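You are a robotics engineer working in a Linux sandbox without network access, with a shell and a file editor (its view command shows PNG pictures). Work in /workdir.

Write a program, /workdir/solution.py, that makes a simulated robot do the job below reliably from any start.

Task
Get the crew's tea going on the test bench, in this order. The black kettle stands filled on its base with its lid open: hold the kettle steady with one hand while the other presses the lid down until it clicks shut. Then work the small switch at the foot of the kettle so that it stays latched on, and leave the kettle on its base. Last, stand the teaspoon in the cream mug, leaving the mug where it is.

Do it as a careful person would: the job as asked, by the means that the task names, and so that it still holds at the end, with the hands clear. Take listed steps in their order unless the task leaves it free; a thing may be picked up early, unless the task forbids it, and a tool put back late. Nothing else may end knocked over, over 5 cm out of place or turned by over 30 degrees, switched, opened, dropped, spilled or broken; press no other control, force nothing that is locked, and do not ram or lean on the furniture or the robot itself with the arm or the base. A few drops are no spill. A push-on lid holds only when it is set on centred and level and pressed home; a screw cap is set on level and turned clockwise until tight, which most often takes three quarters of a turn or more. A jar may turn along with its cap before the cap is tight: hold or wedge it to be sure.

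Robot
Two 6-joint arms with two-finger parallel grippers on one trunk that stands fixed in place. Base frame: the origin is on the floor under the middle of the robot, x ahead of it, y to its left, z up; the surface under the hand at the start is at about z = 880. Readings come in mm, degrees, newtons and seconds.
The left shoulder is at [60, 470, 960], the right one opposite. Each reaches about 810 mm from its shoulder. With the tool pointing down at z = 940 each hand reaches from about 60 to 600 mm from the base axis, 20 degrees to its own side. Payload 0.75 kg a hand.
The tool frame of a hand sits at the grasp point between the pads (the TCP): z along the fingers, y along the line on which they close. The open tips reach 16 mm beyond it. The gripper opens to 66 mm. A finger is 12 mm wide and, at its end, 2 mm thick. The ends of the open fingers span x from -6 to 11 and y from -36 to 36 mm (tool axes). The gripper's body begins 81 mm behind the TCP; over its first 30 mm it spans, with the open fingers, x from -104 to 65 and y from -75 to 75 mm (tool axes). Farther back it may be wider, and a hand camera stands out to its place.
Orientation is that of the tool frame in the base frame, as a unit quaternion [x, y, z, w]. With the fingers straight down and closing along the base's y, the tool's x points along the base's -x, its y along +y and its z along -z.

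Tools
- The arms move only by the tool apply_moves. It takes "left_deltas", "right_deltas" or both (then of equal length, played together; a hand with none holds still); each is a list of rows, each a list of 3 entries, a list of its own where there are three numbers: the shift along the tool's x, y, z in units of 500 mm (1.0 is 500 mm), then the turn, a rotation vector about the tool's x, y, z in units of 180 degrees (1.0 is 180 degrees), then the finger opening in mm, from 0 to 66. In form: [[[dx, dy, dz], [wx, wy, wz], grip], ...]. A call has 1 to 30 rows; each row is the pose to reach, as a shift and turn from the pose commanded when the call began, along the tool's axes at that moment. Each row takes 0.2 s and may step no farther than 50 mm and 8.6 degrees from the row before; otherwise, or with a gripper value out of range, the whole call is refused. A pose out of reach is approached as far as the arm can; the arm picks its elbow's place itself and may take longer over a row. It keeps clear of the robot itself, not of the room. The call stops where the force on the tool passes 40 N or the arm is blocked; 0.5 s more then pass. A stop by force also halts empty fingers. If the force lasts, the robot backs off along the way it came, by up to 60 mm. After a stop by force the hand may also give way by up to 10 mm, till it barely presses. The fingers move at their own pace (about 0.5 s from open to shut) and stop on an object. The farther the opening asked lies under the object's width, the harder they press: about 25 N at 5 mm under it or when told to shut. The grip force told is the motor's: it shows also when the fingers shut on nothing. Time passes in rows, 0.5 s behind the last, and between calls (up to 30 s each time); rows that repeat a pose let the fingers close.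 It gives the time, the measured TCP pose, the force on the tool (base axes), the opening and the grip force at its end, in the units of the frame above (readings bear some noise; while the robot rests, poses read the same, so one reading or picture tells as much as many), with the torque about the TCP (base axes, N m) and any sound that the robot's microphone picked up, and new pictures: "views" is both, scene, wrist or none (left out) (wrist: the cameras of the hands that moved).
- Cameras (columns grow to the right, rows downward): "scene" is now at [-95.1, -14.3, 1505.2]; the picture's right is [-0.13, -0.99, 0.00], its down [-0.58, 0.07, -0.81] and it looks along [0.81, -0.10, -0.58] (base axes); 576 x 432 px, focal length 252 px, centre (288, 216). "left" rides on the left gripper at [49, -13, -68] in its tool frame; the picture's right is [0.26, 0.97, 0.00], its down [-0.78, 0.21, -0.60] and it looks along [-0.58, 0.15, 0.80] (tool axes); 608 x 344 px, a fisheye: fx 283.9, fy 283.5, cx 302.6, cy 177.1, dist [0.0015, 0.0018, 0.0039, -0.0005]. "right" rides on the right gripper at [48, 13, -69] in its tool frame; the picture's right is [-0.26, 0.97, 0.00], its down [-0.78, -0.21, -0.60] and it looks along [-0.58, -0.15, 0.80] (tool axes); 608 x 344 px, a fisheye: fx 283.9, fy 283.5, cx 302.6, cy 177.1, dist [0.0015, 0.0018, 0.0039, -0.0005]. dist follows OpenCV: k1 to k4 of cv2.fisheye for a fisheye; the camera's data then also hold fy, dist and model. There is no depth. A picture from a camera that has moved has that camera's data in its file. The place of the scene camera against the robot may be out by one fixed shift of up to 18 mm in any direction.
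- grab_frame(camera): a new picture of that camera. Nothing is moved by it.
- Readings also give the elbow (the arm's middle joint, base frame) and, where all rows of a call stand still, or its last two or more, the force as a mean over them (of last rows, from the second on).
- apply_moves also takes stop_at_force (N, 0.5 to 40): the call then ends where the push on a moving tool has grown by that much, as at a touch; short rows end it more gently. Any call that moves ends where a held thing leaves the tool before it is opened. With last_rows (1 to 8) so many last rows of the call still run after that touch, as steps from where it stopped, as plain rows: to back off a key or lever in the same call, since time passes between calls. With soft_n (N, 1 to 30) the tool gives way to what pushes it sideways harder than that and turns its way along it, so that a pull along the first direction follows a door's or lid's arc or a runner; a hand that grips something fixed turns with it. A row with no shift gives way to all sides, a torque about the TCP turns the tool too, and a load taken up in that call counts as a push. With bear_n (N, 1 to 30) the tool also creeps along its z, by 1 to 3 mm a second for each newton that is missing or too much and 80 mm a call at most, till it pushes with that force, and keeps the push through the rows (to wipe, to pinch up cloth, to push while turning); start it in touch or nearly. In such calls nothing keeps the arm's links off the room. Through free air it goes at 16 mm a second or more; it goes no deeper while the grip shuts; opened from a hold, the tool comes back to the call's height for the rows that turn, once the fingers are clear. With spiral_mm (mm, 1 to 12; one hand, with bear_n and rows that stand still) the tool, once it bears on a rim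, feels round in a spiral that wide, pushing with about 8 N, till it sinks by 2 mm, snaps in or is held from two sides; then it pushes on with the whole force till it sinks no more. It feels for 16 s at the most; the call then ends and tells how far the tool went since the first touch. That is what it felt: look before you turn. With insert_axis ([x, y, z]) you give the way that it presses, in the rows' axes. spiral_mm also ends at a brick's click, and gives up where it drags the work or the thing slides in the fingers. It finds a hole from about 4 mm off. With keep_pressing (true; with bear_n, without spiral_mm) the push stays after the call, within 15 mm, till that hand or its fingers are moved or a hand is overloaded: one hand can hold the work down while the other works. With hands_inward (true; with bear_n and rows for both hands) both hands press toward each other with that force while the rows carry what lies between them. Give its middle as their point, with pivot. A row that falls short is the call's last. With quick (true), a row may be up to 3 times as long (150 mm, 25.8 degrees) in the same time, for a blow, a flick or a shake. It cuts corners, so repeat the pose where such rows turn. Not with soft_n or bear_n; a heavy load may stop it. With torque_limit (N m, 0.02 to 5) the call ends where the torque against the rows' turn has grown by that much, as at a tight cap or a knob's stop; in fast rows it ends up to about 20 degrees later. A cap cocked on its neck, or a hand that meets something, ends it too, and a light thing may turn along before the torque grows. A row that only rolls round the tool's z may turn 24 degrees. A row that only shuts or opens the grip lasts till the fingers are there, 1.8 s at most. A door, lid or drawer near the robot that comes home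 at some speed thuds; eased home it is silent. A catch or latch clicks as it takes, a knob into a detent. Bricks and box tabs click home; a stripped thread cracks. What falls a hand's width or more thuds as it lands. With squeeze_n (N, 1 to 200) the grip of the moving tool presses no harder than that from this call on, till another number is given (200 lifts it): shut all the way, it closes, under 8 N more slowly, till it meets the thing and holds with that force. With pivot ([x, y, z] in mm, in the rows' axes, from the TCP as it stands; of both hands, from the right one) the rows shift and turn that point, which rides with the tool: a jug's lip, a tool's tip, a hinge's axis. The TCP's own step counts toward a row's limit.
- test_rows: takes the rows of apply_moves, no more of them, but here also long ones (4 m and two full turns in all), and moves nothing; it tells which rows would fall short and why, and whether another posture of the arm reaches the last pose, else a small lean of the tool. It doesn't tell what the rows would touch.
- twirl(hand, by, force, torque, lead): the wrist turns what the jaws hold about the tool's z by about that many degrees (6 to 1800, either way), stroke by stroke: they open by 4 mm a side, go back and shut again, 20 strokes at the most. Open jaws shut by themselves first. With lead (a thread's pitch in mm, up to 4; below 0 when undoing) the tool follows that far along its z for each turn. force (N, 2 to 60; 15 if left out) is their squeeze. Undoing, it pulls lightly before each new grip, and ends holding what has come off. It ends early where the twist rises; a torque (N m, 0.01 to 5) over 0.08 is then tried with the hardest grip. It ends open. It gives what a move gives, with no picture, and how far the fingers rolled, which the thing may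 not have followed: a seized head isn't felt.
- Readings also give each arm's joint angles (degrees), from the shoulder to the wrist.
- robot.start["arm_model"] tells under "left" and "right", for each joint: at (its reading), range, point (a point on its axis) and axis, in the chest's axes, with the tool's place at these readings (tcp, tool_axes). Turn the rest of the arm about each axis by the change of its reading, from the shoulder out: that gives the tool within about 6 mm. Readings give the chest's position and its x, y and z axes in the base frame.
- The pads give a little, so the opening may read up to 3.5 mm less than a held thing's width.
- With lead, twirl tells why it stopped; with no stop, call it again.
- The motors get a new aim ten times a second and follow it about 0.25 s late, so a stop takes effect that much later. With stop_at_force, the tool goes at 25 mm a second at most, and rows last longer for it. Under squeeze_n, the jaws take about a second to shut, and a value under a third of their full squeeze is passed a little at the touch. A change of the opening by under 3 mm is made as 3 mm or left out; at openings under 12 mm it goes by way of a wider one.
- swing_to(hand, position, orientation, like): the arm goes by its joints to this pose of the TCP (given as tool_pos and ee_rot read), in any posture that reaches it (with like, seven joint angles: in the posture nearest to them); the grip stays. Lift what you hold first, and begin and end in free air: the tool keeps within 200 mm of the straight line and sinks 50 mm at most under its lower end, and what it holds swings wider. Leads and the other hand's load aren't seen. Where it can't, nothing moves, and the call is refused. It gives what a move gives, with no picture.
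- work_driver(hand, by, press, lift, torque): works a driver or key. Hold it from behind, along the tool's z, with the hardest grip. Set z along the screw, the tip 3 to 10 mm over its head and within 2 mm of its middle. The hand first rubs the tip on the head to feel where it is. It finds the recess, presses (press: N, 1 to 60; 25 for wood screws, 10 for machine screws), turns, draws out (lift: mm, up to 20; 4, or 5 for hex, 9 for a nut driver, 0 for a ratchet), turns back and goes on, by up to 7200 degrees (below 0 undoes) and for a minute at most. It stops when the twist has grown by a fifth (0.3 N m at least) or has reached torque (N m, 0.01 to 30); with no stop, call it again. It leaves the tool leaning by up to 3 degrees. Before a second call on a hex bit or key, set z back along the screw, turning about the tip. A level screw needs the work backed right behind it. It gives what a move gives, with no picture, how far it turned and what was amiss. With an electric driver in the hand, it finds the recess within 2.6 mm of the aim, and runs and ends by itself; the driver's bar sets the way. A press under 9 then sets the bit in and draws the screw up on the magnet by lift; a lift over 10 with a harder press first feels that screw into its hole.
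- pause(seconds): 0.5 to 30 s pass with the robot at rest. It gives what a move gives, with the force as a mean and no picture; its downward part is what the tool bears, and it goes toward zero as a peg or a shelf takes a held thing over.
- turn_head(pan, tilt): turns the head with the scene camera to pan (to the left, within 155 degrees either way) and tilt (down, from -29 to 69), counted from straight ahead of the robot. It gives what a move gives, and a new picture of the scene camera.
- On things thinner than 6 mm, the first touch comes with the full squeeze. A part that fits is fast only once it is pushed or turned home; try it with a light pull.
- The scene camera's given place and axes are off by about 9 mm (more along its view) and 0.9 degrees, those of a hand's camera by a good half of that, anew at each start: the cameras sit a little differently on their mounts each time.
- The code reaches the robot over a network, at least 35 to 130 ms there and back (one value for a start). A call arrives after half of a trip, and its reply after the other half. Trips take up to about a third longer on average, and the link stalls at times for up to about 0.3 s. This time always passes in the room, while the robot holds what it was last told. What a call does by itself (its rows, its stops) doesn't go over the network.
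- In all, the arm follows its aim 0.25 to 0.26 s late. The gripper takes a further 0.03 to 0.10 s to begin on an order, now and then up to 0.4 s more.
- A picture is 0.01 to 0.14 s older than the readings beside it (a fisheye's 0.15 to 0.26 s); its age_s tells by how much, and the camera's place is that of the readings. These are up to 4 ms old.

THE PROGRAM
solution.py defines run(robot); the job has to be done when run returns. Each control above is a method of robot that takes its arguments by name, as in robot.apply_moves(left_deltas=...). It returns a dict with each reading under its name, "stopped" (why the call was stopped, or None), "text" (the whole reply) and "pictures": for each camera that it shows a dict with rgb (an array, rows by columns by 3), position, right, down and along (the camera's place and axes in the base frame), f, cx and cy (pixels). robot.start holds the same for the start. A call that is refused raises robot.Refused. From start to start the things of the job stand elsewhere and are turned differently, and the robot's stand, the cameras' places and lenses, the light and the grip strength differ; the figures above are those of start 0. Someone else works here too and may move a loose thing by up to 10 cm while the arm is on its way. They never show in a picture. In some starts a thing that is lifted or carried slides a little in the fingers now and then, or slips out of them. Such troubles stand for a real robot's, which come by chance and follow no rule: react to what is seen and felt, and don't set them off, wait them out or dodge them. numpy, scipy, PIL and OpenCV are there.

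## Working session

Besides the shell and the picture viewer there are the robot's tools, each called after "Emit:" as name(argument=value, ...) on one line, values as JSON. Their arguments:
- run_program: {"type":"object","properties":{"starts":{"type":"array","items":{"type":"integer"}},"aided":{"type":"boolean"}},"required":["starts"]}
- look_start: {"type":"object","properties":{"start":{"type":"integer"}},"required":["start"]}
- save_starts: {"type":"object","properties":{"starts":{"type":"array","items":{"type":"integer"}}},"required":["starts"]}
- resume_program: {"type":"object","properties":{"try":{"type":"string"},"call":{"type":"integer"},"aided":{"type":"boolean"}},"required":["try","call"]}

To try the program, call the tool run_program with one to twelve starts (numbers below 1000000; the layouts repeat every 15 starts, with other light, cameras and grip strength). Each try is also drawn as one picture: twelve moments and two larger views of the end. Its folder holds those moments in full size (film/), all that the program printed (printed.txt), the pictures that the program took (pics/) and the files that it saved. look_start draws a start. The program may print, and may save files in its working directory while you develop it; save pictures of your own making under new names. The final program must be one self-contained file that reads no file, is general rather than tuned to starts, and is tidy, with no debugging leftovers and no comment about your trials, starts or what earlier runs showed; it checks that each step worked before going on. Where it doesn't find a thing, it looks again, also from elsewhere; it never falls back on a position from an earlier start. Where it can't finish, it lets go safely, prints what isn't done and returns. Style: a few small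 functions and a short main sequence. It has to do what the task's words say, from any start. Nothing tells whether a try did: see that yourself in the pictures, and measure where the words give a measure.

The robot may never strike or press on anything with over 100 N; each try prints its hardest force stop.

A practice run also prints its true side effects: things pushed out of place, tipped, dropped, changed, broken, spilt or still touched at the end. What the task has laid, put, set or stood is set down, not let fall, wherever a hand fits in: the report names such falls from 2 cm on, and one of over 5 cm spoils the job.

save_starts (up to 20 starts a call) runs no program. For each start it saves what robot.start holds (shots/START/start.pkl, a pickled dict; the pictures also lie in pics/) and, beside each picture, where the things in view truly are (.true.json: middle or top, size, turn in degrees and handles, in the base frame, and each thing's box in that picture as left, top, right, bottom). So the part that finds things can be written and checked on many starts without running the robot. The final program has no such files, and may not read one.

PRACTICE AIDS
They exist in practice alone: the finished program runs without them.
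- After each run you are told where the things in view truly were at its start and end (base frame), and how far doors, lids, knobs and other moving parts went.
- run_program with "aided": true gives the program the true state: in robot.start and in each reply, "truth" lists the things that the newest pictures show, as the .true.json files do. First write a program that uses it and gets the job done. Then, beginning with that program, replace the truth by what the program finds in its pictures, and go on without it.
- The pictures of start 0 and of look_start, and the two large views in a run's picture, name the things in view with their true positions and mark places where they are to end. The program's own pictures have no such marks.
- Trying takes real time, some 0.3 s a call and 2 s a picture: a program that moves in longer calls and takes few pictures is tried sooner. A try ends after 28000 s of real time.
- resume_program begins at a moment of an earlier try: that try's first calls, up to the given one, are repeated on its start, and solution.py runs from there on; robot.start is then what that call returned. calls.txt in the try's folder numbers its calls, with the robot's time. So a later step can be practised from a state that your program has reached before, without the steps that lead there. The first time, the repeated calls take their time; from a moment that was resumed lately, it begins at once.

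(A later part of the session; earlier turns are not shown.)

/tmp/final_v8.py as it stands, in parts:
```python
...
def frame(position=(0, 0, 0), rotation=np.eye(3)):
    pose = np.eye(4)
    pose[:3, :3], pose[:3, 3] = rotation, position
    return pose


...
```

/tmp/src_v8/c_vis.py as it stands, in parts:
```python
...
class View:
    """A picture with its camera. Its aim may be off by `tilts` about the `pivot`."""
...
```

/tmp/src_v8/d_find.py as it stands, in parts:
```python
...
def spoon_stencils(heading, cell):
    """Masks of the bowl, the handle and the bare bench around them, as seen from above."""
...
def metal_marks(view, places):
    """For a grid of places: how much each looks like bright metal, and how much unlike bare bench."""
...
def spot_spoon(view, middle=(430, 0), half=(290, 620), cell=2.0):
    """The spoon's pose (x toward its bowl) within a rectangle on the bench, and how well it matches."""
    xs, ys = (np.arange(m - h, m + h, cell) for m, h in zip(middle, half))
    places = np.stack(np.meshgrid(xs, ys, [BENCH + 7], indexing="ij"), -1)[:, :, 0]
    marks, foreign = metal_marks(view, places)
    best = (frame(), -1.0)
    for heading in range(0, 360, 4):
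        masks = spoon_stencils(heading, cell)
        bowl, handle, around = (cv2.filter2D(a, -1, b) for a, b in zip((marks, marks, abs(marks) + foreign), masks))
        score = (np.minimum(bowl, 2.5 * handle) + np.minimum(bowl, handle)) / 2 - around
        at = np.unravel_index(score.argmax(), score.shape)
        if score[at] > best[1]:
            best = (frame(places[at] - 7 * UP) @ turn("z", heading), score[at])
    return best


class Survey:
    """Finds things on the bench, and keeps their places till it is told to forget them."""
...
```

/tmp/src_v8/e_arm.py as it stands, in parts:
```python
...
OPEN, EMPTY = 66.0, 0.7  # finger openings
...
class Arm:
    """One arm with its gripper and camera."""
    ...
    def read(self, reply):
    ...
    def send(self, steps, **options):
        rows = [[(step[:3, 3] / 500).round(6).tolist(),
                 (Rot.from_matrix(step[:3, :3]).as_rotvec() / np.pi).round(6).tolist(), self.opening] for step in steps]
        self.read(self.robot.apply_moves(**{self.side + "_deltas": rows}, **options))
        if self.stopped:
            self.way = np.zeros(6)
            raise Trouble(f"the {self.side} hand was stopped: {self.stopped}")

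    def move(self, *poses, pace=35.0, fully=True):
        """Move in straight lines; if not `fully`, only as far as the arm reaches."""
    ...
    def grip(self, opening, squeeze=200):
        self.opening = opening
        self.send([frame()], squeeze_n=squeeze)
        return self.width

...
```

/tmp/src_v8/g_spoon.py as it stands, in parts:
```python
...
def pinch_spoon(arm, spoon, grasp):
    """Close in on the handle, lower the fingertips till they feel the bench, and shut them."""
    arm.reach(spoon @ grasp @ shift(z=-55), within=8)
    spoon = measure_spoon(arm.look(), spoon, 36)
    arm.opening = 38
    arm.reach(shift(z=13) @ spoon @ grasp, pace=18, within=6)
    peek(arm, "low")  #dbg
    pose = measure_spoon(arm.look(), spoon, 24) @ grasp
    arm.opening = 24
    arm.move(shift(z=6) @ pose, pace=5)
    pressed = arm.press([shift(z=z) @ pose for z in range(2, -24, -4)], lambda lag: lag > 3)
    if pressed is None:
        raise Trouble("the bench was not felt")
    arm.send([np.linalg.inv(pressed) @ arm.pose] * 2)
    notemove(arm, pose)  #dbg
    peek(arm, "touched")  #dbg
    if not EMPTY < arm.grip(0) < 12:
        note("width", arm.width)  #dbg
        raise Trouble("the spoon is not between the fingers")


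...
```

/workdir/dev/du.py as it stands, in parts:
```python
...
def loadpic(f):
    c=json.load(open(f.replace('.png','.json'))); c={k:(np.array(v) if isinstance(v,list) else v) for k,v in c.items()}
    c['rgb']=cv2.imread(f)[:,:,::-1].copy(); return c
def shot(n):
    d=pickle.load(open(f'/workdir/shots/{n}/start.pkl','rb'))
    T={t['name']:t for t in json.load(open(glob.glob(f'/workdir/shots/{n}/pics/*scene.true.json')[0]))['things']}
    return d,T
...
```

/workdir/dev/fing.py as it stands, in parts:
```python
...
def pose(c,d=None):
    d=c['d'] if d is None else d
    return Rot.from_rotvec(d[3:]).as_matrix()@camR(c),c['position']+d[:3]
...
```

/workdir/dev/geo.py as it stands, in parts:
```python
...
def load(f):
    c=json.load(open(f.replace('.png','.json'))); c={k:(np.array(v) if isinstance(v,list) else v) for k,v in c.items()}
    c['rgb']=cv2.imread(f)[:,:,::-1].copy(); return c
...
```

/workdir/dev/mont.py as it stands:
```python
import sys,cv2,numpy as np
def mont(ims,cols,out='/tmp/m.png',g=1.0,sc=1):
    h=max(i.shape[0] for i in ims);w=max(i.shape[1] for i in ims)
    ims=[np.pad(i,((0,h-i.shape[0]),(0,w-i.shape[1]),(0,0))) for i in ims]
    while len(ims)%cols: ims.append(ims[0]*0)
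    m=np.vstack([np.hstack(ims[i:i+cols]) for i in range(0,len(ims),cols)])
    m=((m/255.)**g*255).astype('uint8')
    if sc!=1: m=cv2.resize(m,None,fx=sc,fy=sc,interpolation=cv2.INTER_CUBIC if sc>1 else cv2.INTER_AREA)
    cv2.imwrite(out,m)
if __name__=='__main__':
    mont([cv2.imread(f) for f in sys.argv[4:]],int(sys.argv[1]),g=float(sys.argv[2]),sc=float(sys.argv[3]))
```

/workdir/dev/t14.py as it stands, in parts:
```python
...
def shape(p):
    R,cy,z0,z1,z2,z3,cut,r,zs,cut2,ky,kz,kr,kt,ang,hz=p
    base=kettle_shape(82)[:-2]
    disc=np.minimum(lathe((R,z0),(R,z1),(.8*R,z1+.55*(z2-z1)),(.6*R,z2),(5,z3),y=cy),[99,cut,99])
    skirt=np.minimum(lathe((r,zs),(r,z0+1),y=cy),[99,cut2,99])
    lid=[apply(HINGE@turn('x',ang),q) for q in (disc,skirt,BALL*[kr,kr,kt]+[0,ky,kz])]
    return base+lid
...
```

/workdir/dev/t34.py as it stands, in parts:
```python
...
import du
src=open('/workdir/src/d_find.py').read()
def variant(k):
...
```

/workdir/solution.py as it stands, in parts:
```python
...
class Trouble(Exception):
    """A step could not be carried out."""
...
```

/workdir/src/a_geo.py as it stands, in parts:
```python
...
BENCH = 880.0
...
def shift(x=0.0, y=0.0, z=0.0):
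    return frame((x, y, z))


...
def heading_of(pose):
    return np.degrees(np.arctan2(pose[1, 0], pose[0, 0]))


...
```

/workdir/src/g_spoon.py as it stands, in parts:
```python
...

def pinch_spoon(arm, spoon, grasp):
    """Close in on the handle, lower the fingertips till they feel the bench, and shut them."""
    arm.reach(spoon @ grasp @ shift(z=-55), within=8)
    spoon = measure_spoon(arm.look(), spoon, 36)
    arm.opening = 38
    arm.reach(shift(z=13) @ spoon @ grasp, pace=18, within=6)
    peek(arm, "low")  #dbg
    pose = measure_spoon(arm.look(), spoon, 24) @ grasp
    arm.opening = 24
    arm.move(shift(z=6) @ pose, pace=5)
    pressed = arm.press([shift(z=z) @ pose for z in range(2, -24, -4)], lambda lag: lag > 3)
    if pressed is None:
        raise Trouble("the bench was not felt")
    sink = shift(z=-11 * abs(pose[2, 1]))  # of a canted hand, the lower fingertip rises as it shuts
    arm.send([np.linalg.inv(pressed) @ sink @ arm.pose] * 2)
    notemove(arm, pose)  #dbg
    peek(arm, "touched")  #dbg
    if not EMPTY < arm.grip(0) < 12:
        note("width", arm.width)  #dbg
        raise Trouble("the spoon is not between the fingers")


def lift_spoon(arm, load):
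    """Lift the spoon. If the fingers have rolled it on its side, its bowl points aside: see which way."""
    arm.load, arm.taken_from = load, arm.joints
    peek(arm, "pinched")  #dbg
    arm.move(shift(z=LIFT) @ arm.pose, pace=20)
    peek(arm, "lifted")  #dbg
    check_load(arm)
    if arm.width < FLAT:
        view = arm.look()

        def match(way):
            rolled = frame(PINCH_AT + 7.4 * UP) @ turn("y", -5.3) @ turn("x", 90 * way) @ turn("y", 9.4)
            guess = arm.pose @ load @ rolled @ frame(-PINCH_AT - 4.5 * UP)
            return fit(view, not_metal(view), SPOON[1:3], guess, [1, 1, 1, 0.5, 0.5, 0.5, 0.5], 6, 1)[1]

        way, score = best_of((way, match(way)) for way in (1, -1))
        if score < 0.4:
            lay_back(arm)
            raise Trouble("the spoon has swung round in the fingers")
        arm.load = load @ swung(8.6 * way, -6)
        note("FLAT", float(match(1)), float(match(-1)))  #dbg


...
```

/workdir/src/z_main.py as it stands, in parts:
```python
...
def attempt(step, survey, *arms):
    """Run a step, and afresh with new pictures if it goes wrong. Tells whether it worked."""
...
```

Emit:
run_program(starts=[4,19,13,0], aided=true)

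```text
start 4: the program ran to its end; ended at 321 s after 164 calls; force stops 0; side effects: none; picture: runs/050_start4/film.png
truly, at the start (base frame, mm): kettle middle [370.0, 69.0, 994.0], turned -90.0 degrees; kettle lid middle [371.0, 47.0, 1152.0], turned to 81.7 degrees (shut 0.0, open 82.0); kettle switch middle [273.0, 45.0, 918.0], turned to 0.0 degrees (shut 0.0, open 14.0); teaspoon middle [310.0, -215.0, 887.0], turned -70.0 degrees; mug middle [411.0, -138.0, 927.0], turned -95.0 degrees; heat gun trigger middle [528.0, 444.0, 907.0], slid to -0.0 (shut 0.0, open 4.0); heat gun middle [549.0, 414.0, 908.0], turned -90.0 degrees; lid middle [610.0, -630.0, 1023.0], turned -90.0 degrees; chain link middle [564.0, -431.0, 890.0], turned to 0.0 degrees (shut -50.0, open 50.0); chain link middle [567.0, -415.0, 890.0], turned to -0.0 degrees (shut -50.0, open 50.0); chain offcut middle [572.0, -392.0, 890.0], turned -101.0 degrees; chain link middle [576.0, -369.0, 890.0], turned to -0.0 degrees (shut -50.0, open 50.0); piston middle [510.0, 700.0, 902.0], turned -90.0 degrees; brake fluid bottle middle [610.0, -630.0, 954.0], turned -90.0 degrees; tool battery pack middle [580.0, 290.0, 911.0], turned -86.0 degrees; fairing fastener middle [540.0, -264.0, 886.0], turned -62.0 degrees
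truly, at the end (base frame, mm): kettle middle [370.0, 69.0, 994.0], turned -90.0 degrees; kettle lid middle [371.0, 47.0, 1152.0], turned to 81.7 degrees (shut 0.0, open 82.0); kettle switch middle [273.0, 45.0, 918.0], turned to 0.0 degrees (shut 0.0, open 14.0); teaspoon middle [429.0, -95.0, 951.0], turned -99.0 degrees; mug middle [415.0, -132.0, 927.0], turned -95.0 degrees; fairing fastener middle [540.0, -264.0, 886.0], turned -62.0 degrees; fairing fastener middle [600.0, -252.0, 886.0], turned -76.0 degrees; ride height shim middle [495.0, -40.0, 883.0], turned -90.0 degrees; used brake pad middle [571.0, -80.0, 883.0], turned -102.0 degrees; fairing fastener middle [660.0, -240.0, 886.0], turned -90.0 degrees; heat gun trigger middle [528.0, 444.0, 907.0], slid to -0.0 (shut 0.0, open 4.0); heat gun middle [549.0, 414.0, 908.0], turned -90.0 degrees; brake pad middle [651.0, -70.0, 884.0], turned -85.0 degrees; piston middle [510.0, 700.0, 902.0], turned -90.0 degrees; data logger middle [560.0, 70.0, 919.0], turned -82.0 degrees; kettle base middle [370.0, 100.0, 891.0], turned -90.0 degrees
truly, parts that move: kettle lid turns from 0 (shut) to 82 (open) degrees: 81.7 at the start, 81.7 to 81.7 on the way, 81.7 at the end; kettle switch turns from 0 (shut) to 14 (open) degrees: 0 at the start, 0 to 0 on the way, 0 at the end; heat gun trigger slides from 0 (shut) to 4 (open) mm: -0 at the start, -0 to -0 on the way, -0 at the end; chain link turns from -50 (shut) to 50 (open) degrees: 0 at the start, 0 to 0 on the way, 0 at the end; chain link turns from -50 (shut) to 50 (open) degrees: -0 at the start, -0 to -0 on the way, -0 at the end; chain link turns from -50 (shut) to 50 (open) degrees: -0 at the start, -0 to -0 on the way, -0 at the end; chain link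 turns from -50 (shut) to 50 (open) degrees: -0 at the start, -0 to -0 on the way, -0 at the end; chain link turns from -50 (shut) to 50 (open) degrees: 0 at the start, 0 to 0 on the way, 0 at the end
0 ['0 0 0'] w 6.2 mug moved 0 kettle 0
1 ['0 0 14'] w 1.6 mug moved 0 kettle 0
2 ['0 0 0'] w 6.2 mug moved 4 kettle 0
3 ['0 0 14'] w 6.2 mug moved 0 kettle 0
4 ['0 0 14'] w 6.2 mug moved 0 kettle 0
5 ['0 0 14'] w 6.6 mug moved 4 kettle 0
stand True

start 19: the program ran to its end; ended at 407 s after 197 calls; force stops 1, the hardest at 40 N; side effects: none; picture: runs/050_start19/film.png
truly, at the start (base frame, mm): kettle middle [370.0, 69.0, 994.0], turned -90.0 degrees; kettle lid middle [371.0, 47.0, 1152.0], turned to 81.7 degrees (shut 0.0, open 82.0); kettle switch middle [273.0, 45.0, 918.0], turned to 0.0 degrees (shut 0.0, open 14.0); teaspoon middle [310.0, -215.0, 887.0], turned -70.0 degrees; mug middle [411.0, -138.0, 927.0], turned -95.0 degrees; heat gun trigger middle [528.0, 444.0, 907.0], slid to -0.0 (shut 0.0, open 4.0); heat gun middle [549.0, 414.0, 908.0], turned -90.0 degrees; lid middle [610.0, -630.0, 1023.0], turned -90.0 degrees; chain link middle [564.0, -431.0, 890.0], turned to 0.0 degrees (shut -50.0, open 50.0); chain link middle [567.0, -415.0, 890.0], turned to -0.0 degrees (shut -50.0, open 50.0); chain offcut middle [572.0, -392.0, 890.0], turned -101.0 degrees; chain link middle [576.0, -369.0, 890.0], turned to -0.0 degrees (shut -50.0, open 50.0); piston middle [510.0, 700.0, 902.0], turned -90.0 degrees; brake fluid bottle middle [610.0, -630.0, 954.0], turned -90.0 degrees; tool battery pack middle [580.0, 290.0, 911.0], turned -86.0 degrees; fairing fastener middle [540.0, -264.0, 886.0], turned -62.0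 degrees
truly, at the end (base frame, mm): kettle middle [370.0, 69.0, 994.0], turned -90.0 degrees; kettle lid middle [371.0, 47.0, 1152.0], turned to 81.7 degrees (shut 0.0, open 82.0); kettle switch middle [273.0, 45.0, 918.0], turned to 0.0 degrees (shut 0.0, open 14.0); teaspoon middle [199.0, -188.0, 878.0], turned -8.0 degrees; mug middle [411.0, -138.0, 927.0], turned -95.0 degrees; heat gun trigger middle [528.0, 444.0, 907.0], slid to -0.0 (shut 0.0, open 4.0); heat gun middle [549.0, 414.0, 908.0], turned -90.0 degrees; lid middle [610.0, -630.0, 1023.0], turned -90.0 degrees; chain link middle [564.0, -431.0, 890.0], turned to 0.0 degrees (shut -50.0, open 50.0); chain link middle [567.0, -415.0, 890.0], turned to -0.0 degrees (shut -50.0, open 50.0); chain offcut middle [572.0, -392.0, 890.0], turned -101.0 degrees; chain link middle [576.0, -369.0, 890.0], turned to -0.0 degrees (shut -50.0, open 50.0); piston middle [510.0, 700.0, 902.0], turned -90.0 degrees; brake fluid bottle middle [610.0, -630.0, 954.0], turned -90.0 degrees; tool battery pack middle [580.0, 290.0, 911.0], turned -86.0 degrees; fairing fastener middle [540.0, -264.0, 886.0], turned -62.0 degrees
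truly, parts that move: kettle lid turns from 0 (shut) to 82 (open) degrees: 81.7 at the start, 81.7 to 81.7 on the way, 81.7 at the end; kettle switch turns from 0 (shut) to 14 (open) degrees: 0 at the start, 0 to 0 on the way, 0 at the end; heat gun trigger slides from 0 (shut) to 4 (open) mm: -0 at the start, -0 to -0 on the way, -0 at the end; chain link turns from -50 (shut) to 50 (open) degrees: 0 at the start, 0 to 0 on the way, 0 at the end; chain link turns from -50 (shut) to 50 (open) degrees: -0 at the start, -0 to -0 on the way, -0 at the end; chain link turns from -50 (shut) to 50 (open) degrees: -0 at the start, -0 to -0 on the way, -0 at the end; chain link turns from -50 (shut) to 50 (open) degrees: -0 at the start, -0 to -0 on the way, -0 at the end; chain link turns from -50 (shut) to 50 (open) degrees: 0 at the start, 0 to 0 on the way, 0 at the end
0 ['0 0 0'] w 6.0 mug moved 0 kettle 0
the right hand was stopped: stopped in row 1 (right hand): the force on the tool passed its limit at 40 N (the readings are from after the stop); the commanded pose is now the measured one
1 ['0 0 14', '0 0 14'] w 6.2 mug moved 0 kettle 0
2 ['0 0 14'] w 6.2 mug moved 0 kettle 0
3 ['0 0 14'] w 6.0 mug moved 0 kettle 0
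4 ['0 0 14'] w 6.2 mug moved 0 kettle 0
the right hand was stopped: stopped in row 8 (right hand): the held thing left the tool; the commanded pose is now the measured one
5 ['10 0 14', '0 0 14'] w 6.0 mug moved 0 kettle 0
the right hand was stopped: stopped in row 28 (right hand): the held thing left the tool; the commanded pose is now the measured one
the spoon was not found
stand False

start 13: the program ran to its end; ended at 338 s after 167 calls; force stops 0; side effects: none; picture: runs/050_start13/film.png
truly, at the start (base frame, mm): kettle middle [370.0, 69.0, 994.0], turned -90.0 degrees; kettle lid middle [371.0, 47.0, 1152.0], turned to 81.7 degrees (shut 0.0, open 82.0); kettle switch middle [273.0, 45.0, 918.0], turned to 0.0 degrees (shut 0.0, open 14.0); teaspoon middle [284.0, -153.0, 887.0], turned -73.0 degrees; mug middle [448.0, -145.0, 927.0], turned -92.0 degrees; heat gun trigger middle [528.0, 444.0, 907.0], slid to -0.0 (shut 0.0, open 4.0); heat gun middle [549.0, 414.0, 908.0], turned -90.0 degrees; lid middle [610.0, -630.0, 1023.0], turned -90.0 degrees; chain link middle [564.0, -431.0, 890.0], turned to 0.0 degrees (shut -50.0, open 50.0); chain link middle [567.0, -415.0, 890.0], turned to -0.0 degrees (shut -50.0, open 50.0); chain offcut middle [572.0, -392.0, 890.0], turned -101.0 degrees; chain link middle [576.0, -369.0, 890.0], turned to -0.0 degrees (shut -50.0, open 50.0); piston middle [510.0, 700.0, 902.0], turned -90.0 degrees; brake fluid bottle middle [610.0, -630.0, 954.0], turned -90.0 degrees; tool battery pack middle [580.0, 290.0, 911.0], turned -86.0 degrees; fairing fastener middle [540.0, -264.0, 886.0], turned -62.0 degrees
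truly, at the end (base frame, mm): kettle middle [370.0, 69.0, 994.0], turned -90.0 degrees; kettle lid middle [371.0, 47.0, 1152.0], turned to 81.7 degrees (shut 0.0, open 82.0); kettle switch middle [273.0, 45.0, 918.0], turned to 0.0 degrees (shut 0.0, open 14.0); teaspoon middle [443.0, -113.0, 946.0], turned -55.0 degrees; mug middle [449.0, -140.0, 927.0], turned -93.0 degrees; fairing fastener middle [540.0, -264.0, 886.0], turned -62.0 degrees; chain link middle [576.0, -369.0, 890.0], turned to -0.0 degrees (shut -50.0, open 50.0); fairing fastener middle [600.0, -252.0, 886.0], turned -76.0 degrees; chain offcut middle [572.0, -392.0, 890.0], turned -101.0 degrees; chain link middle [567.0, -415.0, 890.0], turned to -0.0 degrees (shut -50.0, open 50.0); chain link middle [564.0, -431.0, 890.0], turned to 0.0 degrees (shut -50.0, open 50.0); ride height shim middle [495.0, -40.0, 883.0], turned -90.0 degrees; used brake pad middle [571.0, -80.0, 883.0], turned -102.0 degrees; fairing fastener middle [660.0, -240.0, 886.0], turned -90.0 degrees; heat gun trigger middle [528.0, 444.0, 907.0], slid to -0.0 (shut 0.0, open 4.0); heat gun middle [549.0, 414.0, 908.0], turned -90.0 degrees
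truly, parts that move: kettle lid turns from 0 (shut) to 82 (open) degrees: 81.7 at the start, 81.7 to 81.7 on the way, 81.7 at the end; kettle switch turns from 0 (shut) to 14 (open) degrees: 0 at the start, 0 to 0 on the way, 0 at the end; heat gun trigger slides from 0 (shut) to 4 (open) mm: -0 at the start, -0 to -0 on the way, -0 at the end; chain link turns from -50 (shut) to 50 (open) degrees: 0 at the start, 0 to 0 on the way, 0 at the end; chain link turns from -50 (shut) to 50 (open) degrees: -0 at the start, -0 to -0 on the way, -0 at the end; chain link turns from -50 (shut) to 50 (open) degrees: -0 at the start, -0 to -0 on the way, -0 at the end; chain link turns from -50 (shut) to 50 (open) degrees: -0 at the start, -0 to -0 on the way, -0 at the end; chain link turns from -50 (shut) to 50 (open) degrees: 0 at the start, 0 to 0 on the way, 0 at the end
0 ['0 0 0'] w 6.8 mug moved 0 kettle 0
1 ['10 0 14'] w 1.6 mug moved 0 kettle 0
2 ['0 0 14'] w 1.8 mug moved 0 kettle 0
3 ['0 0 14'] w 6.8 mug moved 0 kettle 0
4 ['0 14 14'] w 1.6 mug moved 0 kettle 0
5 ['0 0 14'] w 1.8 mug moved 0 kettle 0
stand True

start 0: the program ran to its end; ended at 394 s after 230 calls; force stops 0; side effects: none; picture: runs/050_start0/film.png
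truly, at the start (base frame, mm): kettle middle [420.0, 69.0, 994.0], turned -90.0 degrees; kettle lid middle [421.0, 47.0, 1152.0], turned to 81.7 degrees (shut 0.0, open 82.0); kettle switch middle [323.0, 45.0, 918.0], turned to 0.0 degrees (shut 0.0, open 14.0); teaspoon middle [413.0, -152.0, 887.0], turned -23.0 degrees; mug middle [367.0, -311.0, 927.0], turned -53.0 degrees; heat gun middle [599.0, 414.0, 908.0], turned -90.0 degrees; lid middle [660.0, -630.0, 1023.0], turned -90.0 degrees; chain link middle [614.0, -431.0, 890.0], turned to 0.0 degrees (shut -50.0, open 50.0); chain link middle [617.0, -415.0, 890.0], turned to -0.0 degrees (shut -50.0, open 50.0); chain offcut middle [622.0, -392.0, 890.0], turned -101.0 degrees; piston middle [560.0, 700.0, 902.0], turned -90.0 degrees; chain link middle [626.0, -369.0, 890.0], turned to -0.0 degrees (shut -50.0, open 50.0); brake fluid bottle middle [660.0, -630.0, 954.0], turned -90.0 degrees
truly, at the end (base frame, mm): kettle middle [420.0, 69.0, 994.0], turned -90.0 degrees; kettle lid middle [421.0, 47.0, 1152.0], turned to 81.7 degrees (shut 0.0, open 82.0); kettle switch middle [323.0, 45.0, 918.0], turned to 0.0 degrees (shut 0.0, open 14.0); teaspoon middle [358.0, -276.0, 951.0], turned -139.0 degrees; mug middle [367.0, -311.0, 927.0], turned -53.0 degrees; heat gun middle [599.0, 414.0, 908.0], turned -90.0 degrees; chain link middle [614.0, -431.0, 890.0], turned to 0.0 degrees (shut -50.0, open 50.0); chain link middle [617.0, -415.0, 890.0], turned to -0.0 degrees (shut -50.0, open 50.0); chain offcut middle [622.0, -392.0, 890.0], turned -101.0 degrees; fairing fastener middle [590.0, -264.0, 886.0], turned -62.0 degrees; chain link middle [626.0, -369.0, 890.0], turned to -0.0 degrees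 (shut -50.0, open 50.0); piston middle [560.0, 700.0, 902.0], turned -90.0 degrees; lid middle [660.0, -630.0, 1023.0], turned -90.0 degrees
truly, parts that move: kettle lid turns from 0 (shut) to 82 (open) degrees: 81.7 at the start, 81.7 to 81.7 on the way, 81.7 at the end; kettle switch turns from 0 (shut) to 14 (open) degrees: 0 at the start, 0 to 0 on the way, 0 at the end; chain link turns from -50 (shut) to 50 (open) degrees: 0 at the start, 0 to 0 on the way, 0 at the end; chain link turns from -50 (shut) to 50 (open) degrees: -0 at the start, -0 to -0 on the way, -0 at the end; chain link turns from -50 (shut) to 50 (open) degrees: -0 at the start, -0 to -0 on the way, -0 at the end; chain link turns from -50 (shut) to 50 (open) degrees: -0 at the start, -0 to -0 on the way, -0 at the end; chain link turns from -50 (shut) to 50 (open) degrees: 0 at the start, 0 to 0 on the way, 0 at the end; chain link turns from -50 (shut) to 50 (open) degrees: 0 at the start, 0 to 0 on the way, 0 at the end
0 ['20 0 0'] w 6.8 mug moved 0 kettle 0
the right hand was stopped: stopped in row 11 (right hand): the held thing left the tool; the commanded pose is now the measured one
1 ['10 0 14', '30 0 14', '37 0 0'] w 7.0 mug moved 0 kettle 0
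the right hand was stopped: stopped in row 10 (right hand): the held thing left the tool; the commanded pose is now the measured one
2 ['20 0 14', '20 0 14'] w 6.5 mug moved 0 kettle 0
3 ['30 0 14'] w 6.8 mug moved 0 kettle 0
4 ['0 0 -14'] w 1.8 mug moved 0 kettle 0
the right hand was stopped: stopped in row 12 (right hand): the held thing left the tool; the commanded pose is now the measured one
the hand's camera does not show the spoon where it should be
5 ['10 0 14', '10 0 14', '37 0 0'] w 7.0 mug moved 0 kettle 0
stand True
```

```bash
cd /workdir; cp /tmp/final_v8.py solution.py; grep -B7 -A2 '!!.*40 N' runs/050_start19/notes.txt | cut -c1-125; grep -h FLAT runs/050*/notes.txt | tr '\n' ';'; echo; tail -16 runs/050_start19/notes.txt | cut -c1-125
```

```text
   mv r t 78.60 [ 336.6 -156.8  908.9] err [-0.5  0.5  0.4] 0.50 f [1.6 3.2 6.7] w 38.00 q [ 53.  11. 107. -12.  52. 140.]
fit 6 r [ 342.7 -183.   879. ] [  1.7  -0.4 -80.2] moved at tcp [-2.8 -3.6 -0.8] 0.63
  end 1
   mv r t 80.50 [ 336.7 -162.1  902.3] err [ 1.6 -0.6  0.8] 0.30 f [4.2 5.3 4.3] w 24.00 q [ 53.  11. 108. -12.  51. 140.]
   mv r t 81.90 [ 336.5 -162.   900. ] err [ 1.4 -0.5  2.5] 0.30 f [ 4.8  4.1 13.6] w 24.00 q [ 53.  11. 109. -13.  50. 140.]
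   mv r t 83.10 [ 336.7 -161.9  900. ] err [ 1.6 -0.4  6.5] 0.60 f [-0.6 -4.5 22.5] w 24.20 q [ 53.  11. 109. -13.  50. 140.]
   mv r t 84.10 [ 336.6 -161.8  900.2] err [ 1.5 -0.3  4.7] 0.80 f [ 1.7 -0.3 20.9] w 24.20 q [ 53.  11. 109. -13.  50. 140.]
  !! right 84.90 None stopped in row 1 (right hand): the force on the tool passed its limit at 40 N (the readings are from af
AGAIN the right hand was stopped: stopped in row 1 (right hand): the force on the tool passed its limit at 40 N (the readings
   mv r t 87.80 [ 310.8 -163.4 1005.9] err [-3.1  0.3 -6.1] 1.30 f [ 0.2 -0.5 -9.1] w 38.20 q [ 55.   2.  99. -10.  71. 139.]
--
   mv r t 317.40 [ 314.1 -130.8  910.5] err [-1.8  2.1  0.8] 0.10 f [0.8 3.5 6.9] w 37.80 q [ 61.  18.  97. -19.  67. 154.]
fit 21 r [ 320.6 -161.   880.3] [  3.4  -0.8 -83.9] moved at tcp [-3.6 -3.3  0.7] 0.77
  end 1
   mv r t 319.20 [ 315.8 -136.6  901.4] err [ 2.  -0.4 -1.3] 0.10 f [ 6.4 13.6  2.6] w 23.80 q [ 61.  18.  99. -19.  65. 154.
   mv r t 320.60 [ 315.6 -136.4  901.4] err [ 1.8 -0.2  2.7] 0.70 f [ 4.6 10.2 14.8] w 23.80 q [ 61.  18.  99. -20.  64. 154.
   mv r t 321.80 [ 315.4 -136.5  901.3] err [ 1.6 -0.3  6.6] 0.80 f [ 4.7  5.9 21.3] w 23.20 q [ 61.  17. 100. -19.  64. 154.
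   mv r t 322.80 [ 315.4 -136.5  901.4] err [ 1.6 -0.3  4.7] 0.80 f [ 1.1  0.6 14.2] w 23.50 q [ 61.  17. 100. -19.  64. 155.
  !! right 326.40 None stopped in row 8 (right hand): the held thing left the tool; the commanded pose is now the measured on
AGAIN the right hand was stopped: stopped in row 8 (right hand): the held thing left the tool; the commanded pose is now the 
   mv r t 328.80 [ 290.2 -115.4 1009.7] err [ 0.3  0.  -1.7] 0.30 f [ -7.5 -16.3  -6.8] w 38.00 q [ 65.  13.  84. -17.  85. 1
FLAT 0.81 0.48;FLAT 0.41 0.92;FLAT 0.47 0.91;FLAT 0.45 0.87;FLAT 0.46 0.95;FLAT 0.50 0.91;
   mv r t 345.80 [ 315.5 -130.2 1031. ] err [-0.2  0.8 -7.1] 0.60 f [ 0.  -1.6 -9.7] w 6.00 q [ 58.   6.  89. -11.  76. 140.]
standing plans [(64, 75), (65, 90), (67, 105), (73, 120)]
  !! right 358.80 thud stopped in row 28 (right hand): the held thing left the tool; the commanded pose is now the measured o
TROUBLE the right hand was stopped: stopped in row 28 (right hand): the held thing left the tool; the commanded pose is now t
   mv r t 362.10 [ 316.6 -315.8 1135.9] err [-1.8  1.   0. ] 0.30 f [ 1.6  2.7 -9. ] w 66.00 q [ -1. -27. 118.  55.  79.  96.
   mv r t 363.10 [ 316.4 -317.1 1149.6] err [-0.2 -1.3 -0.4] 0.20 f [ 0.5  0.7 -8.9] w 66.00 q [ -2. -27. 116.  55.  80.  98.
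survey kettle [366.1  95.4 887. ] 0 0.95
survey mug [ 415.6 -129.8  883.4] 0 0.93
survey spoon [594. 602. 880.] 88 0.43
survey spoon [ 570. -292.  880.] 132 0.38
survey spoon [ 212. -208.  880.] -12 0.40
survey spoon [ 582. -300.  880.] 136 0.41
survey spoon [ 576. -294.  880.] 136 0.32
survey spoon [ 576. -294.  880.] 132 0.39
survey spoon [ 566. -284.  880.] 132 0.36
TROUBLE the spoon was not found
```

```bash
cd /workdir; python3 - <<'E'
p='src/g_spoon.py'; s=open(p).read()
new='''    arm.send([np.linalg.inv(pressed) @ arm.pose] * 2)
'''
old='''    sink = shift(z=-11 * abs(pose[2, 1]))  # of a canted hand, the lower fingertip rises as it shuts
    arm.send([np.linalg.inv(pressed) @ sink @ arm.pose] * 2)
'''
assert old in s; s=s.replace(old,new); open(p,'w').write(s)
E
cd dev; cat > t70.py <<'E'
from du import *
for run in ('049_start10','050_start19','046_start150','046_start153','047_start160','047_start164'):
    fs=sorted(glob.glob(f'/workdir/runs/{run}/pics/*scene.png'))
    fs=fs[-4:] if run[:3]>'048' else fs[1:4]
    out=[]
    for f in fs:
        p,m=spot_spoon(View(loadpic(f)),(200,0),(110,620)); out.append(f"{p[0,3]:.0f},{p[1,3]:.0f}/{heading_of(p):.0f}:{m:.2f}")
    print(run,*out)
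E
python3 t70.py; grep -n '25[5-9]\.\|26[0-9]\.' ../runs/049_start10/calls.txt | head -5; grep  '35[89]\.\|36[0-9]\.' ../runs/050_start19/calls.txt | head -8
```

```text
049_start10 306,54/-176:0.41 222,14/40:0.39 220,30/40:0.37 300,58/-172:0.35
050_start19 198,-198/-12:0.36 202,-194/-12:0.31 212,-208/-12:0.37 206,-200/-12:0.40
046_start150 264,-306/88:0.07 116,-616/-84:0.09 268,-36/88:0.09
046_start153 96,-406/-56:0.17 96,-406/-56:0.18 96,-408/-56:0.19
047_start160 296,-86/0:0.40 296,-88/0:0.40 296,-86/0:0.44
047_start164 284,52/-8:0.24 280,56/-8:0.21 282,54/-8:0.20
138:138 256.0 s apply_moves
139:139 259.6 s apply_moves
140:140 260.6 s apply_moves
141:141 262.1 s apply_moves
142:142 265.3 s apply_moves
178 358.8 s apply_moves
179 360.0 s apply_moves
180 362.1 s apply_moves
181 363.1 s apply_moves
182 368.9 s apply_moves
```

```bash
cd /workdir; cp src/d_find.py /tmp/d_find_v8.py; python3 - <<'E'
p='src/d_find.py'; s=open(p).read()
old='''    best = (frame(), -1.0)
    for heading in range(0, 360, 4):
        masks = spoon_stencils(heading, cell)
        bowl, handle, around = (cv2.filter2D(a, -1, b) for a, b in zip((marks, marks, abs(marks) + foreign), masks))
'''
new='''    past_edge = np.logical_and.accumulate(cv2.blur(foreign, (3, 9)) > 0.4)  # the handle may jut out over it
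    images = (marks * ~past_edge, marks, (abs(marks) + foreign) * ~past_edge)
    best = (frame(), -1.0)
    for heading in range(0, 360, 4):
        bowl, handle, around = (cv2.filter2D(a, -1, b) for a, b in zip(images, spoon_stencils(heading, cell)))
'''
assert old in s; s=s.replace(old,new); open(p,'w').write(s)
E
cd dev; cat > t70.py <<'E'
from du import *
import importlib.util
sp=importlib.util.spec_from_file_location('old','/tmp/final_v8.py'); O=importlib.util.module_from_spec(sp); sp.loader.exec_module(O)
def t(p,m): return f"{p[0,3]:.0f},{p[1,3]:.0f}/{heading_of(p):.0f}:{m:.2f}"
for run in ('049_start10','050_start19'):
    for f in sorted(glob.glob(f'/workdir/runs/{run}/pics/*scene.png'))[-4:]:
        print(run,t(*O.spot_spoon(View(loadpic(f)))),t(*spot_spoon(View(loadpic(f)))))
for f in sorted(glob.glob(f'/workdir/runs/049_start4/pics/*scene.png'))[-4:]: print('hidden',t(*O.spot_spoon(View(loadpic(f)))),t(*spot_spoon(View(loadpic(f)))))
E
python3 t70.py
```

```text
049_start10 588,-268/136:0.39 224,20/40:0.51
049_start10 222,14/40:0.38 222,14/40:0.56
049_start10 544,-210/-64:0.38 220,30/40:0.47
049_start10 532,-214/-48:0.36 218,24/40:0.53
050_start19 594,602/88:0.43 202,-200/-12:0.67
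050_start19 570,-292/132:0.38 202,-194/-12:0.62
050_start19 212,-208/-12:0.40 210,-208/-12:0.73
050_start19 582,-300/136:0.41 206,-200/-12:0.70
hidden 596,-290/140:0.43 596,-290/140:0.43
hidden 592,-292/140:0.41 168,390/4:0.52
hidden 590,-280/140:0.38 172,-470/-12:0.38
hidden 590,-286/140:0.39 590,-286/140:0.39
```

```bash
cd /workdir/dev; cat > t71.py <<'E'
from du import *
from multiprocessing import Pool
cv2.setNumThreads(1)
def variants(view,cell=2.0,middle=(430,0),half=(290,620)):
    xs, ys = (np.arange(m - h, m + h, cell) for m, h in zip(middle, half))
    places = np.stack(np.meshgrid(xs, ys, [BENCH + 7], indexing="ij"), -1)[:, :, 0]
    marks, foreign = metal_marks(view, places)
    past=np.logical_and.accumulate(cv2.blur(foreign, (3, 9)) > 0.4); a=abs(marks)+foreign
    wide=cv2.blur(np.float32(past),(15,15))>0.05
    V=[(marks,marks,a),(marks*~past,marks,a*~past),(marks*~wide,marks,a*~past),(marks*~wide,marks,np.where(past,abs(marks),a))]
    out=[]
    for ims in V:
        S=np.full(marks.shape,-9.,np.float32)
        for heading in range(0,360,4):
            b,h,r=(cv2.filter2D(x,-1,m) for x,m in zip(ims,spoon_stencils(heading,cell)))
            S=np.maximum(S,(np.minimum(b,2.5*h)+np.minimum(b,h))/2-r)
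        out.append(S)
    return places,out
def one(job):
    f,c=job; places,out=variants(View(loadpic(f))); near=np.linalg.norm(places[...,:2]-c,axis=2)
    return [(S[near<35].max(),S[near>110].max()) for S in out]
if __name__=='__main__':
    C={n:np.array(shot(n)[1]['teaspoon']['centre'][:2]) for n in range(15)}
    jobs=[(f,np.array(c)) for run,c in (('049_start10',(210,12)),('050_start19',(199,-188))) for f in sorted(glob.glob(f'/workdir/runs/{run}/pics/*scene.png'))[-4:]]
    for d in sorted(glob.glob('/workdir/runs/03[6-7]_start*')+glob.glob('/workdir/runs/04[67]_start*')):
        jobs+=[(f,C[int(d.split('start')[1])%15]) for f in sorted(glob.glob(d+'/pics/*scene.png'))[2:3]]
    for run,c in (('049_start4',(370,-90)),): jobs+=[(f,np.array(c)) for f in sorted(glob.glob(f'/workdir/runs/{run}/pics/*scene.png'))[-4:]]
    R=np.array(Pool(4).map(one,jobs)); np.set_printoptions(precision=2)
    for k in range(R.shape[1]): print(k,'edge true',R[:8,k,0],'normal true min',np.sort(R[8:-4,k,0])[:3],'false max',np.sort(R[:,k,1])[-6:])
E
nproc; time python3 t71.py
```

```text
2
0 edge true [0.38 0.38 0.36 0.35 0.37 0.31 0.4  0.4 ] normal true min [0.6  0.6  0.64] false max [0.43 0.48 0.48 0.49 0.51 0.51]
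1 edge true [0.51 0.56 0.47 0.53 0.67 0.62 0.73 0.7 ] normal true min [0.6  0.6  0.64] false max [0.49 0.51 0.51 0.52 0.55 0.58]
2 edge true [0.51 0.56 0.47 0.53 0.67 0.62 0.73 0.7 ] normal true min [0.6  0.6  0.64] false max [0.43 0.48 0.48 0.49 0.51 0.51]
3 edge true [0.48 0.52 0.45 0.48 0.59 0.52 0.64 0.62] normal true min [0.6  0.6  0.64] false max [0.43 0.48 0.48 0.49 0.51 0.51]
real	2m49.799s
user	5m34.608s
sys	0m0.453s
```

```bash
cd /workdir; python3 - <<'E'
p='src/d_find.py'; s=open(p).read()
s=s.replace('images = (marks * ~past_edge, marks,','images = (marks * ~maximum_filter(past_edge, 15), marks,'); open(p,'w').write(s)
p='src/g_spoon.py'; s=open(p).read()
a=s.index('def pinch_spoon'); print(s[a:s.index('def lift_spoon')])
E
cat > dev/edge.py <<'E'

Survey.SPOTTERS["kettle"]=Survey.SPOTTERS["open kettle"]
def _run(robot):
    robot.start = pickle.load(open(f"/workdir/shots/{N}/start.pkl", "rb"))
    left, right = Arm(robot, "left"), Arm(robot, "right")
    r = robot.pause(seconds=0.5)
    left.read(r); right.read(r); right.grip(OPEN)
    print(attempt(stand_spoon, Survey(robot, left, right), right))
E
grep -n 'def press' -A10 src/e_arm.py
```

```text
def pinch_spoon(arm, spoon, grasp):
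    """Close in on the handle, lower the fingertips till they feel the bench, and shut them."""
    arm.reach(spoon @ grasp @ shift(z=-55), within=8)
    spoon = measure_spoon(arm.look(), spoon, 36)
    arm.opening = 38
    arm.reach(shift(z=13) @ spoon @ grasp, pace=18, within=6)
    peek(arm, "low")  #dbg
    pose = measure_spoon(arm.look(), spoon, 24) @ grasp
    arm.opening = 24
    arm.move(shift(z=6) @ pose, pace=5)
    pressed = arm.press([shift(z=z) @ pose for z in range(2, -24, -4)], lambda lag: lag > 3)
    if pressed is None:
        raise Trouble("the bench was not felt")
    arm.send([np.linalg.inv(pressed) @ arm.pose] * 2)
    notemove(arm, pose)  #dbg
    peek(arm, "touched")  #dbg
    if not EMPTY < arm.grip(0) < 12:
        note("width", arm.width)  #dbg
        raise Trouble("the spoon is not between the fingers")



119:    def press(self, poses, done):
120-        """Go down through poses till `done`, given how far the hand is held up, says so."""
121-        for pose in poses:
122-            self.move(pose, pace=5)
123-            if done((self.pose - pose)[2, 3]):
124-                return pose
125-        return None
126-
127-    def grip(self, opening, squeeze=200):
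128-        self.opening = opening
129-        self.send([frame()], squeeze_n=squeeze)
```

```bash
cd /workdir; python3 - <<'E'
p='src/e_arm.py'; s=open(p).read()
s=s.replace('''says so."""
        for pose in poses:
            self.move(pose, pace=5)
            if done((self.pose - pose)[2, 3]):
                return pose
        return None
''','''says so. Gives the last of them."""
        for pose in poses:
            self.move(pose, pace=5)
            if done((self.pose - pose)[2, 3]):
                break
        return pose
'''); open(p,'w').write(s)
p='src/g_spoon.py'; s=open(p).read()
s=s.replace('''    if pressed is None:
        raise Trouble("the bench was not felt")
''','').replace('lower the fingertips till they feel the bench, and shut them.','lower the fingertips till they feel the bench or pass its edge, and shut them.'); open(p,'w').write(s)
E
dev/build.sh peek; cat dev/edge.py >> solution.py; echo 'N=19' >> solution.py
```

```text
1095 solution.py
```

Emit:
resume_program(try="050_start19", call=181, aided=true)

```text
start 19: the program ran to its end; ended at 1019 s after 517 calls; force stops 1, the hardest at 40 N; side effects: spoon is still touched; picture: runs/051_start19/film.png
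truly, at the start (base frame, mm): kettle middle [370.0, 69.0, 994.0], turned -90.0 degrees; kettle lid middle [371.0, 47.0, 1152.0], turned to 81.7 degrees (shut 0.0, open 82.0); kettle switch middle [273.0, 45.0, 918.0], turned to 0.0 degrees (shut 0.0, open 14.0); teaspoon middle [310.0, -215.0, 887.0], turned -70.0 degrees; mug middle [411.0, -138.0, 927.0], turned -95.0 degrees; heat gun trigger middle [528.0, 444.0, 907.0], slid to -0.0 (shut 0.0, open 4.0); heat gun middle [549.0, 414.0, 908.0], turned -90.0 degrees; lid middle [610.0, -630.0, 1023.0], turned -90.0 degrees; chain link middle [564.0, -431.0, 890.0], turned to 0.0 degrees (shut -50.0, open 50.0); chain link middle [567.0, -415.0, 890.0], turned to -0.0 degrees (shut -50.0, open 50.0); chain offcut middle [572.0, -392.0, 890.0], turned -101.0 degrees; chain link middle [576.0, -369.0, 890.0], turned to -0.0 degrees (shut -50.0, open 50.0); piston middle [510.0, 700.0, 902.0], turned -90.0 degrees; brake fluid bottle middle [610.0, -630.0, 954.0], turned -90.0 degrees; tool battery pack middle [580.0, 290.0, 911.0], turned -86.0 degrees; fairing fastener middle [540.0, -264.0, 886.0], turned -62.0 degrees
truly, at the end (base frame, mm): kettle middle [370.0, 69.0, 994.0], turned -90.0 degrees; kettle lid middle [371.0, 47.0, 1152.0], turned to 81.7 degrees (shut 0.0, open 82.0); kettle switch middle [273.0, 45.0, 918.0], turned to 0.0 degrees (shut 0.0, open 14.0); teaspoon middle [188.0, -176.0, 869.0], turned 16.0 degrees; mug middle [411.0, -138.0, 927.0], turned -95.0 degrees; heat gun trigger middle [528.0, 444.0, 907.0], slid to -0.0 (shut 0.0, open 4.0); heat gun middle [549.0, 414.0, 908.0], turned -90.0 degrees; kettle base middle [370.0, 100.0, 891.0], turned -90.0 degrees; ride height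 shim middle [495.0, -40.0, 883.0], turned -90.0 degrees; piston middle [510.0, 700.0, 902.0], turned -90.0 degrees; tool battery pack middle [580.0, 290.0, 911.0], turned -86.0 degrees; fairing fastener middle [540.0, -264.0, 886.0], turned -62.0 degrees; sleeved sensor adaptor middle [595.0, 615.0, 886.0], turned -86.0 degrees; new spark plug middle [680.0, 458.0, 927.0], turned -90.0 degrees; new spark plug middle [680.0, 500.0, 927.0], turned -90.0 degrees
truly, parts that move: kettle lid turns from 0 (shut) to 82 (open) degrees: 81.7 at the start, 81.7 to 81.7 on the way, 81.7 at the end; kettle switch turns from 0 (shut) to 14 (open) degrees: 0 at the start, 0 to 0 on the way, 0 at the end; heat gun trigger slides from 0 (shut) to 4 (open) mm: -0 at the start, -0 to -0 on the way, -0 at the end; chain link turns from -50 (shut) to 50 (open) degrees: 0 at the start, 0 to 0 on the way, 0 at the end; chain link turns from -50 (shut) to 50 (open) degrees: -0 at the start, -0 to -0 on the way, -0 at the end; chain link turns from -50 (shut) to 50 (open) degrees: -0 at the start, -0 to -0 on the way, -0 at the end; chain link turns from -50 (shut) to 50 (open) degrees: -0 at the start, -0 to -0 on the way, -0 at the end; chain link turns from -50 (shut) to 50 (open) degrees: 0 at the start, 0 to 0 on the way, 0 at the end
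the spoon is not between the fingers
the spoon is not between the fingers
the spoon is not between the fingers
the spoon is not between the fingers
the spoon could not be picked up
the spoon is not between the fingers
the spoon is not between the fingers
the spoon is not between the fingers
the spoon is not between the fingers
the spoon is not between the fingers
the spoon could not be picked up
the spoon is not between the fingers
the spoon is not between the fingers
the spoon is not between the fingers
the spoon is not between the fingers
the spoon is not between the fingers
the spoon could not be picked up
the spoon is not between the fingers
the spoon is not between the fingers
the spoon is not between the fingers
the spoon is not between the fingers
the spoon is not between the fingers
the spoon could not be picked up
the spoon is not between the fingers
the spoon is not between the fingers
the spoon is not between the fingers
the spoon is not between the fingers
the spoon is not between the fingers
the spoon could not be picked up
False
```

```bash
cd /workdir; cp /tmp/final_v8.py solution.py; D=runs/051_start19; grep -v '^  end\|cost' $D/notes.txt | cut -c1-118 | sed -n '3,30p'; ls $D | grep -c fit; python3 dev/mont.py 3 1 0.7 $D/fit01.jpg $D/fit02.jpg $D/fit03.jpg $D/fit04.jpg $D/fit05.jpg $D/fit06.jpg
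```

```text
   mv r t 370.10 [ 293.3 -394.7 1209.7] err [-2.   2.2  1.9] 0.40 f [ -5.9   6.  -10.5] w 66.00 q [-24. -27. 104.  57.
survey kettle [365.9  95.4 886.8] 0 0.95
survey mug [ 415.9 -129.8  883.4] 0 0.93
survey spoon [ 198. -200.  880.] -12 0.67
pinch 10 0 0
  rough 0.53 [ 172.3 -173.5  880. ]
fit 1 r [ 201.3 -178.8  883. ] [ 0.2 -2.  -8.4] moved at tcp [-8.2 -0.4  0.3] 0.74
   mv r t 389.70 [ 167.5 -171.3  951. ] err [ 1.7  2.3 -0.4] 0.40 f [-0.6  2.5  7. ] w 66.00 q [ 77.  -5. 117. -11.  6
fit 2 r [ 206.2 -180.9  881.7] [-0.4 -2.2 -9.6] moved at tcp [ 2.3 -0.6  0.3] 0.67
   mv r t 391.70 [ 180.8 -175.3  910.1] err [-0.4  1.4 -0.1] 0.40 f [-0.1  1.7  7.1] w 38.00 q [ 74.  -1. 122. -12.  5
peek 15 low w 38.00 ettle:[370  69 994]/-90.0/0 e lid:81.7 witch:0.0 spoon:[ 199 -188  878]/-8.0/13 mug:[ 411 -138  92
fit 3 r [ 193.4 -180.5  880.3] [ -0.4  -1.3 -10.6] moved at tcp [-14.3   1.3  -0.3] 0.67
   mv r t 394.10 [ 168.8 -175.   903.8] err [0.3 0.8 0.6] 0.50 f [1.9 1.9 6.2] w 24.00 q [ 76.  -1. 123. -12.  57.  94
   mv r t 395.30 [ 167.6 -176.7  898.9] err [-0.9 -0.9 -0.3] 0.30 f [-0.6  2.9  6.3] w 24.00 q [ 76.  -0. 124. -12.  5
   mv r t 396.50 [ 169.1 -176.1  895.2] err [ 0.6 -0.3 -0. ] 0.20 f [0.6 2.  6.4] w 24.00 q [ 76.   0. 124. -12.  56. 
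   mv r t 397.70 [ 169.  -176.3  892.1] err [ 0.5 -0.5  0.9] 0.10 f [1.2 2.  6.9] w 24.00 q [ 76.   1. 124. -12.  55. 
   mv r t 398.90 [ 168.1 -174.9  886.9] err [-0.4  0.9 -0.3] 0.20 f [1.4 1.6 5.7] w 24.00 q [ 76.   1. 124. -12.  55. 
   mv r t 400.10 [ 168.3 -175.8  882.1] err [-0.2  0.  -1.1] 0.40 f [-0.2  3.5  6.1] w 24.00 q [ 76.   2. 125. -12.  5
   mv r t 401.10 [ 168.  -175.8  880.1] err [-0.5  0.   0.9] 0.20 f [0.6 2.7 6.7] w 24.00 q [ 76.   2. 125. -12.  53. 
   mv r t 402.30 [ 169.1 -176.6  875.1] err [ 0.6 -0.8 -0.1] 0.20 f [0.4 2.4 7. ] w 24.00 q [ 76.   3. 126. -13.  52. 
   mv r t 403.30 [ 169.4 -177.6  874.4] err [  0.9  -1.8 -22.8] 0.20 f [-0.9  3.6  5.4] w 24.00 q [ 76.   3. 126. -13.
peek 27 touched w 24.00 ettle:[370  69 994]/-90.0/0 e lid:81.7 witch:0.0 spoon:[ 199 -188  878]/-8.0/13 mug:[ 411 -138
width 0.00
AGAIN the spoon is not between the fingers
   mv r t 407.70 [ 150.9 -171.9 1018. ] err [-3.7  0.   2.6] 0.40 f [-0.1  0.4 -9.1] w 38.00 q [ 79.  -9. 109. -10.  8
pinch 10 0 0
  rough 0.43 [ 161.7 -171.3  880. ]
fit 4 r [ 187.6 -167.5  879.2] [-0.   0.7  9.4] moved at tcp [-3.9 -1.9 -0.1] 0.77
73
```

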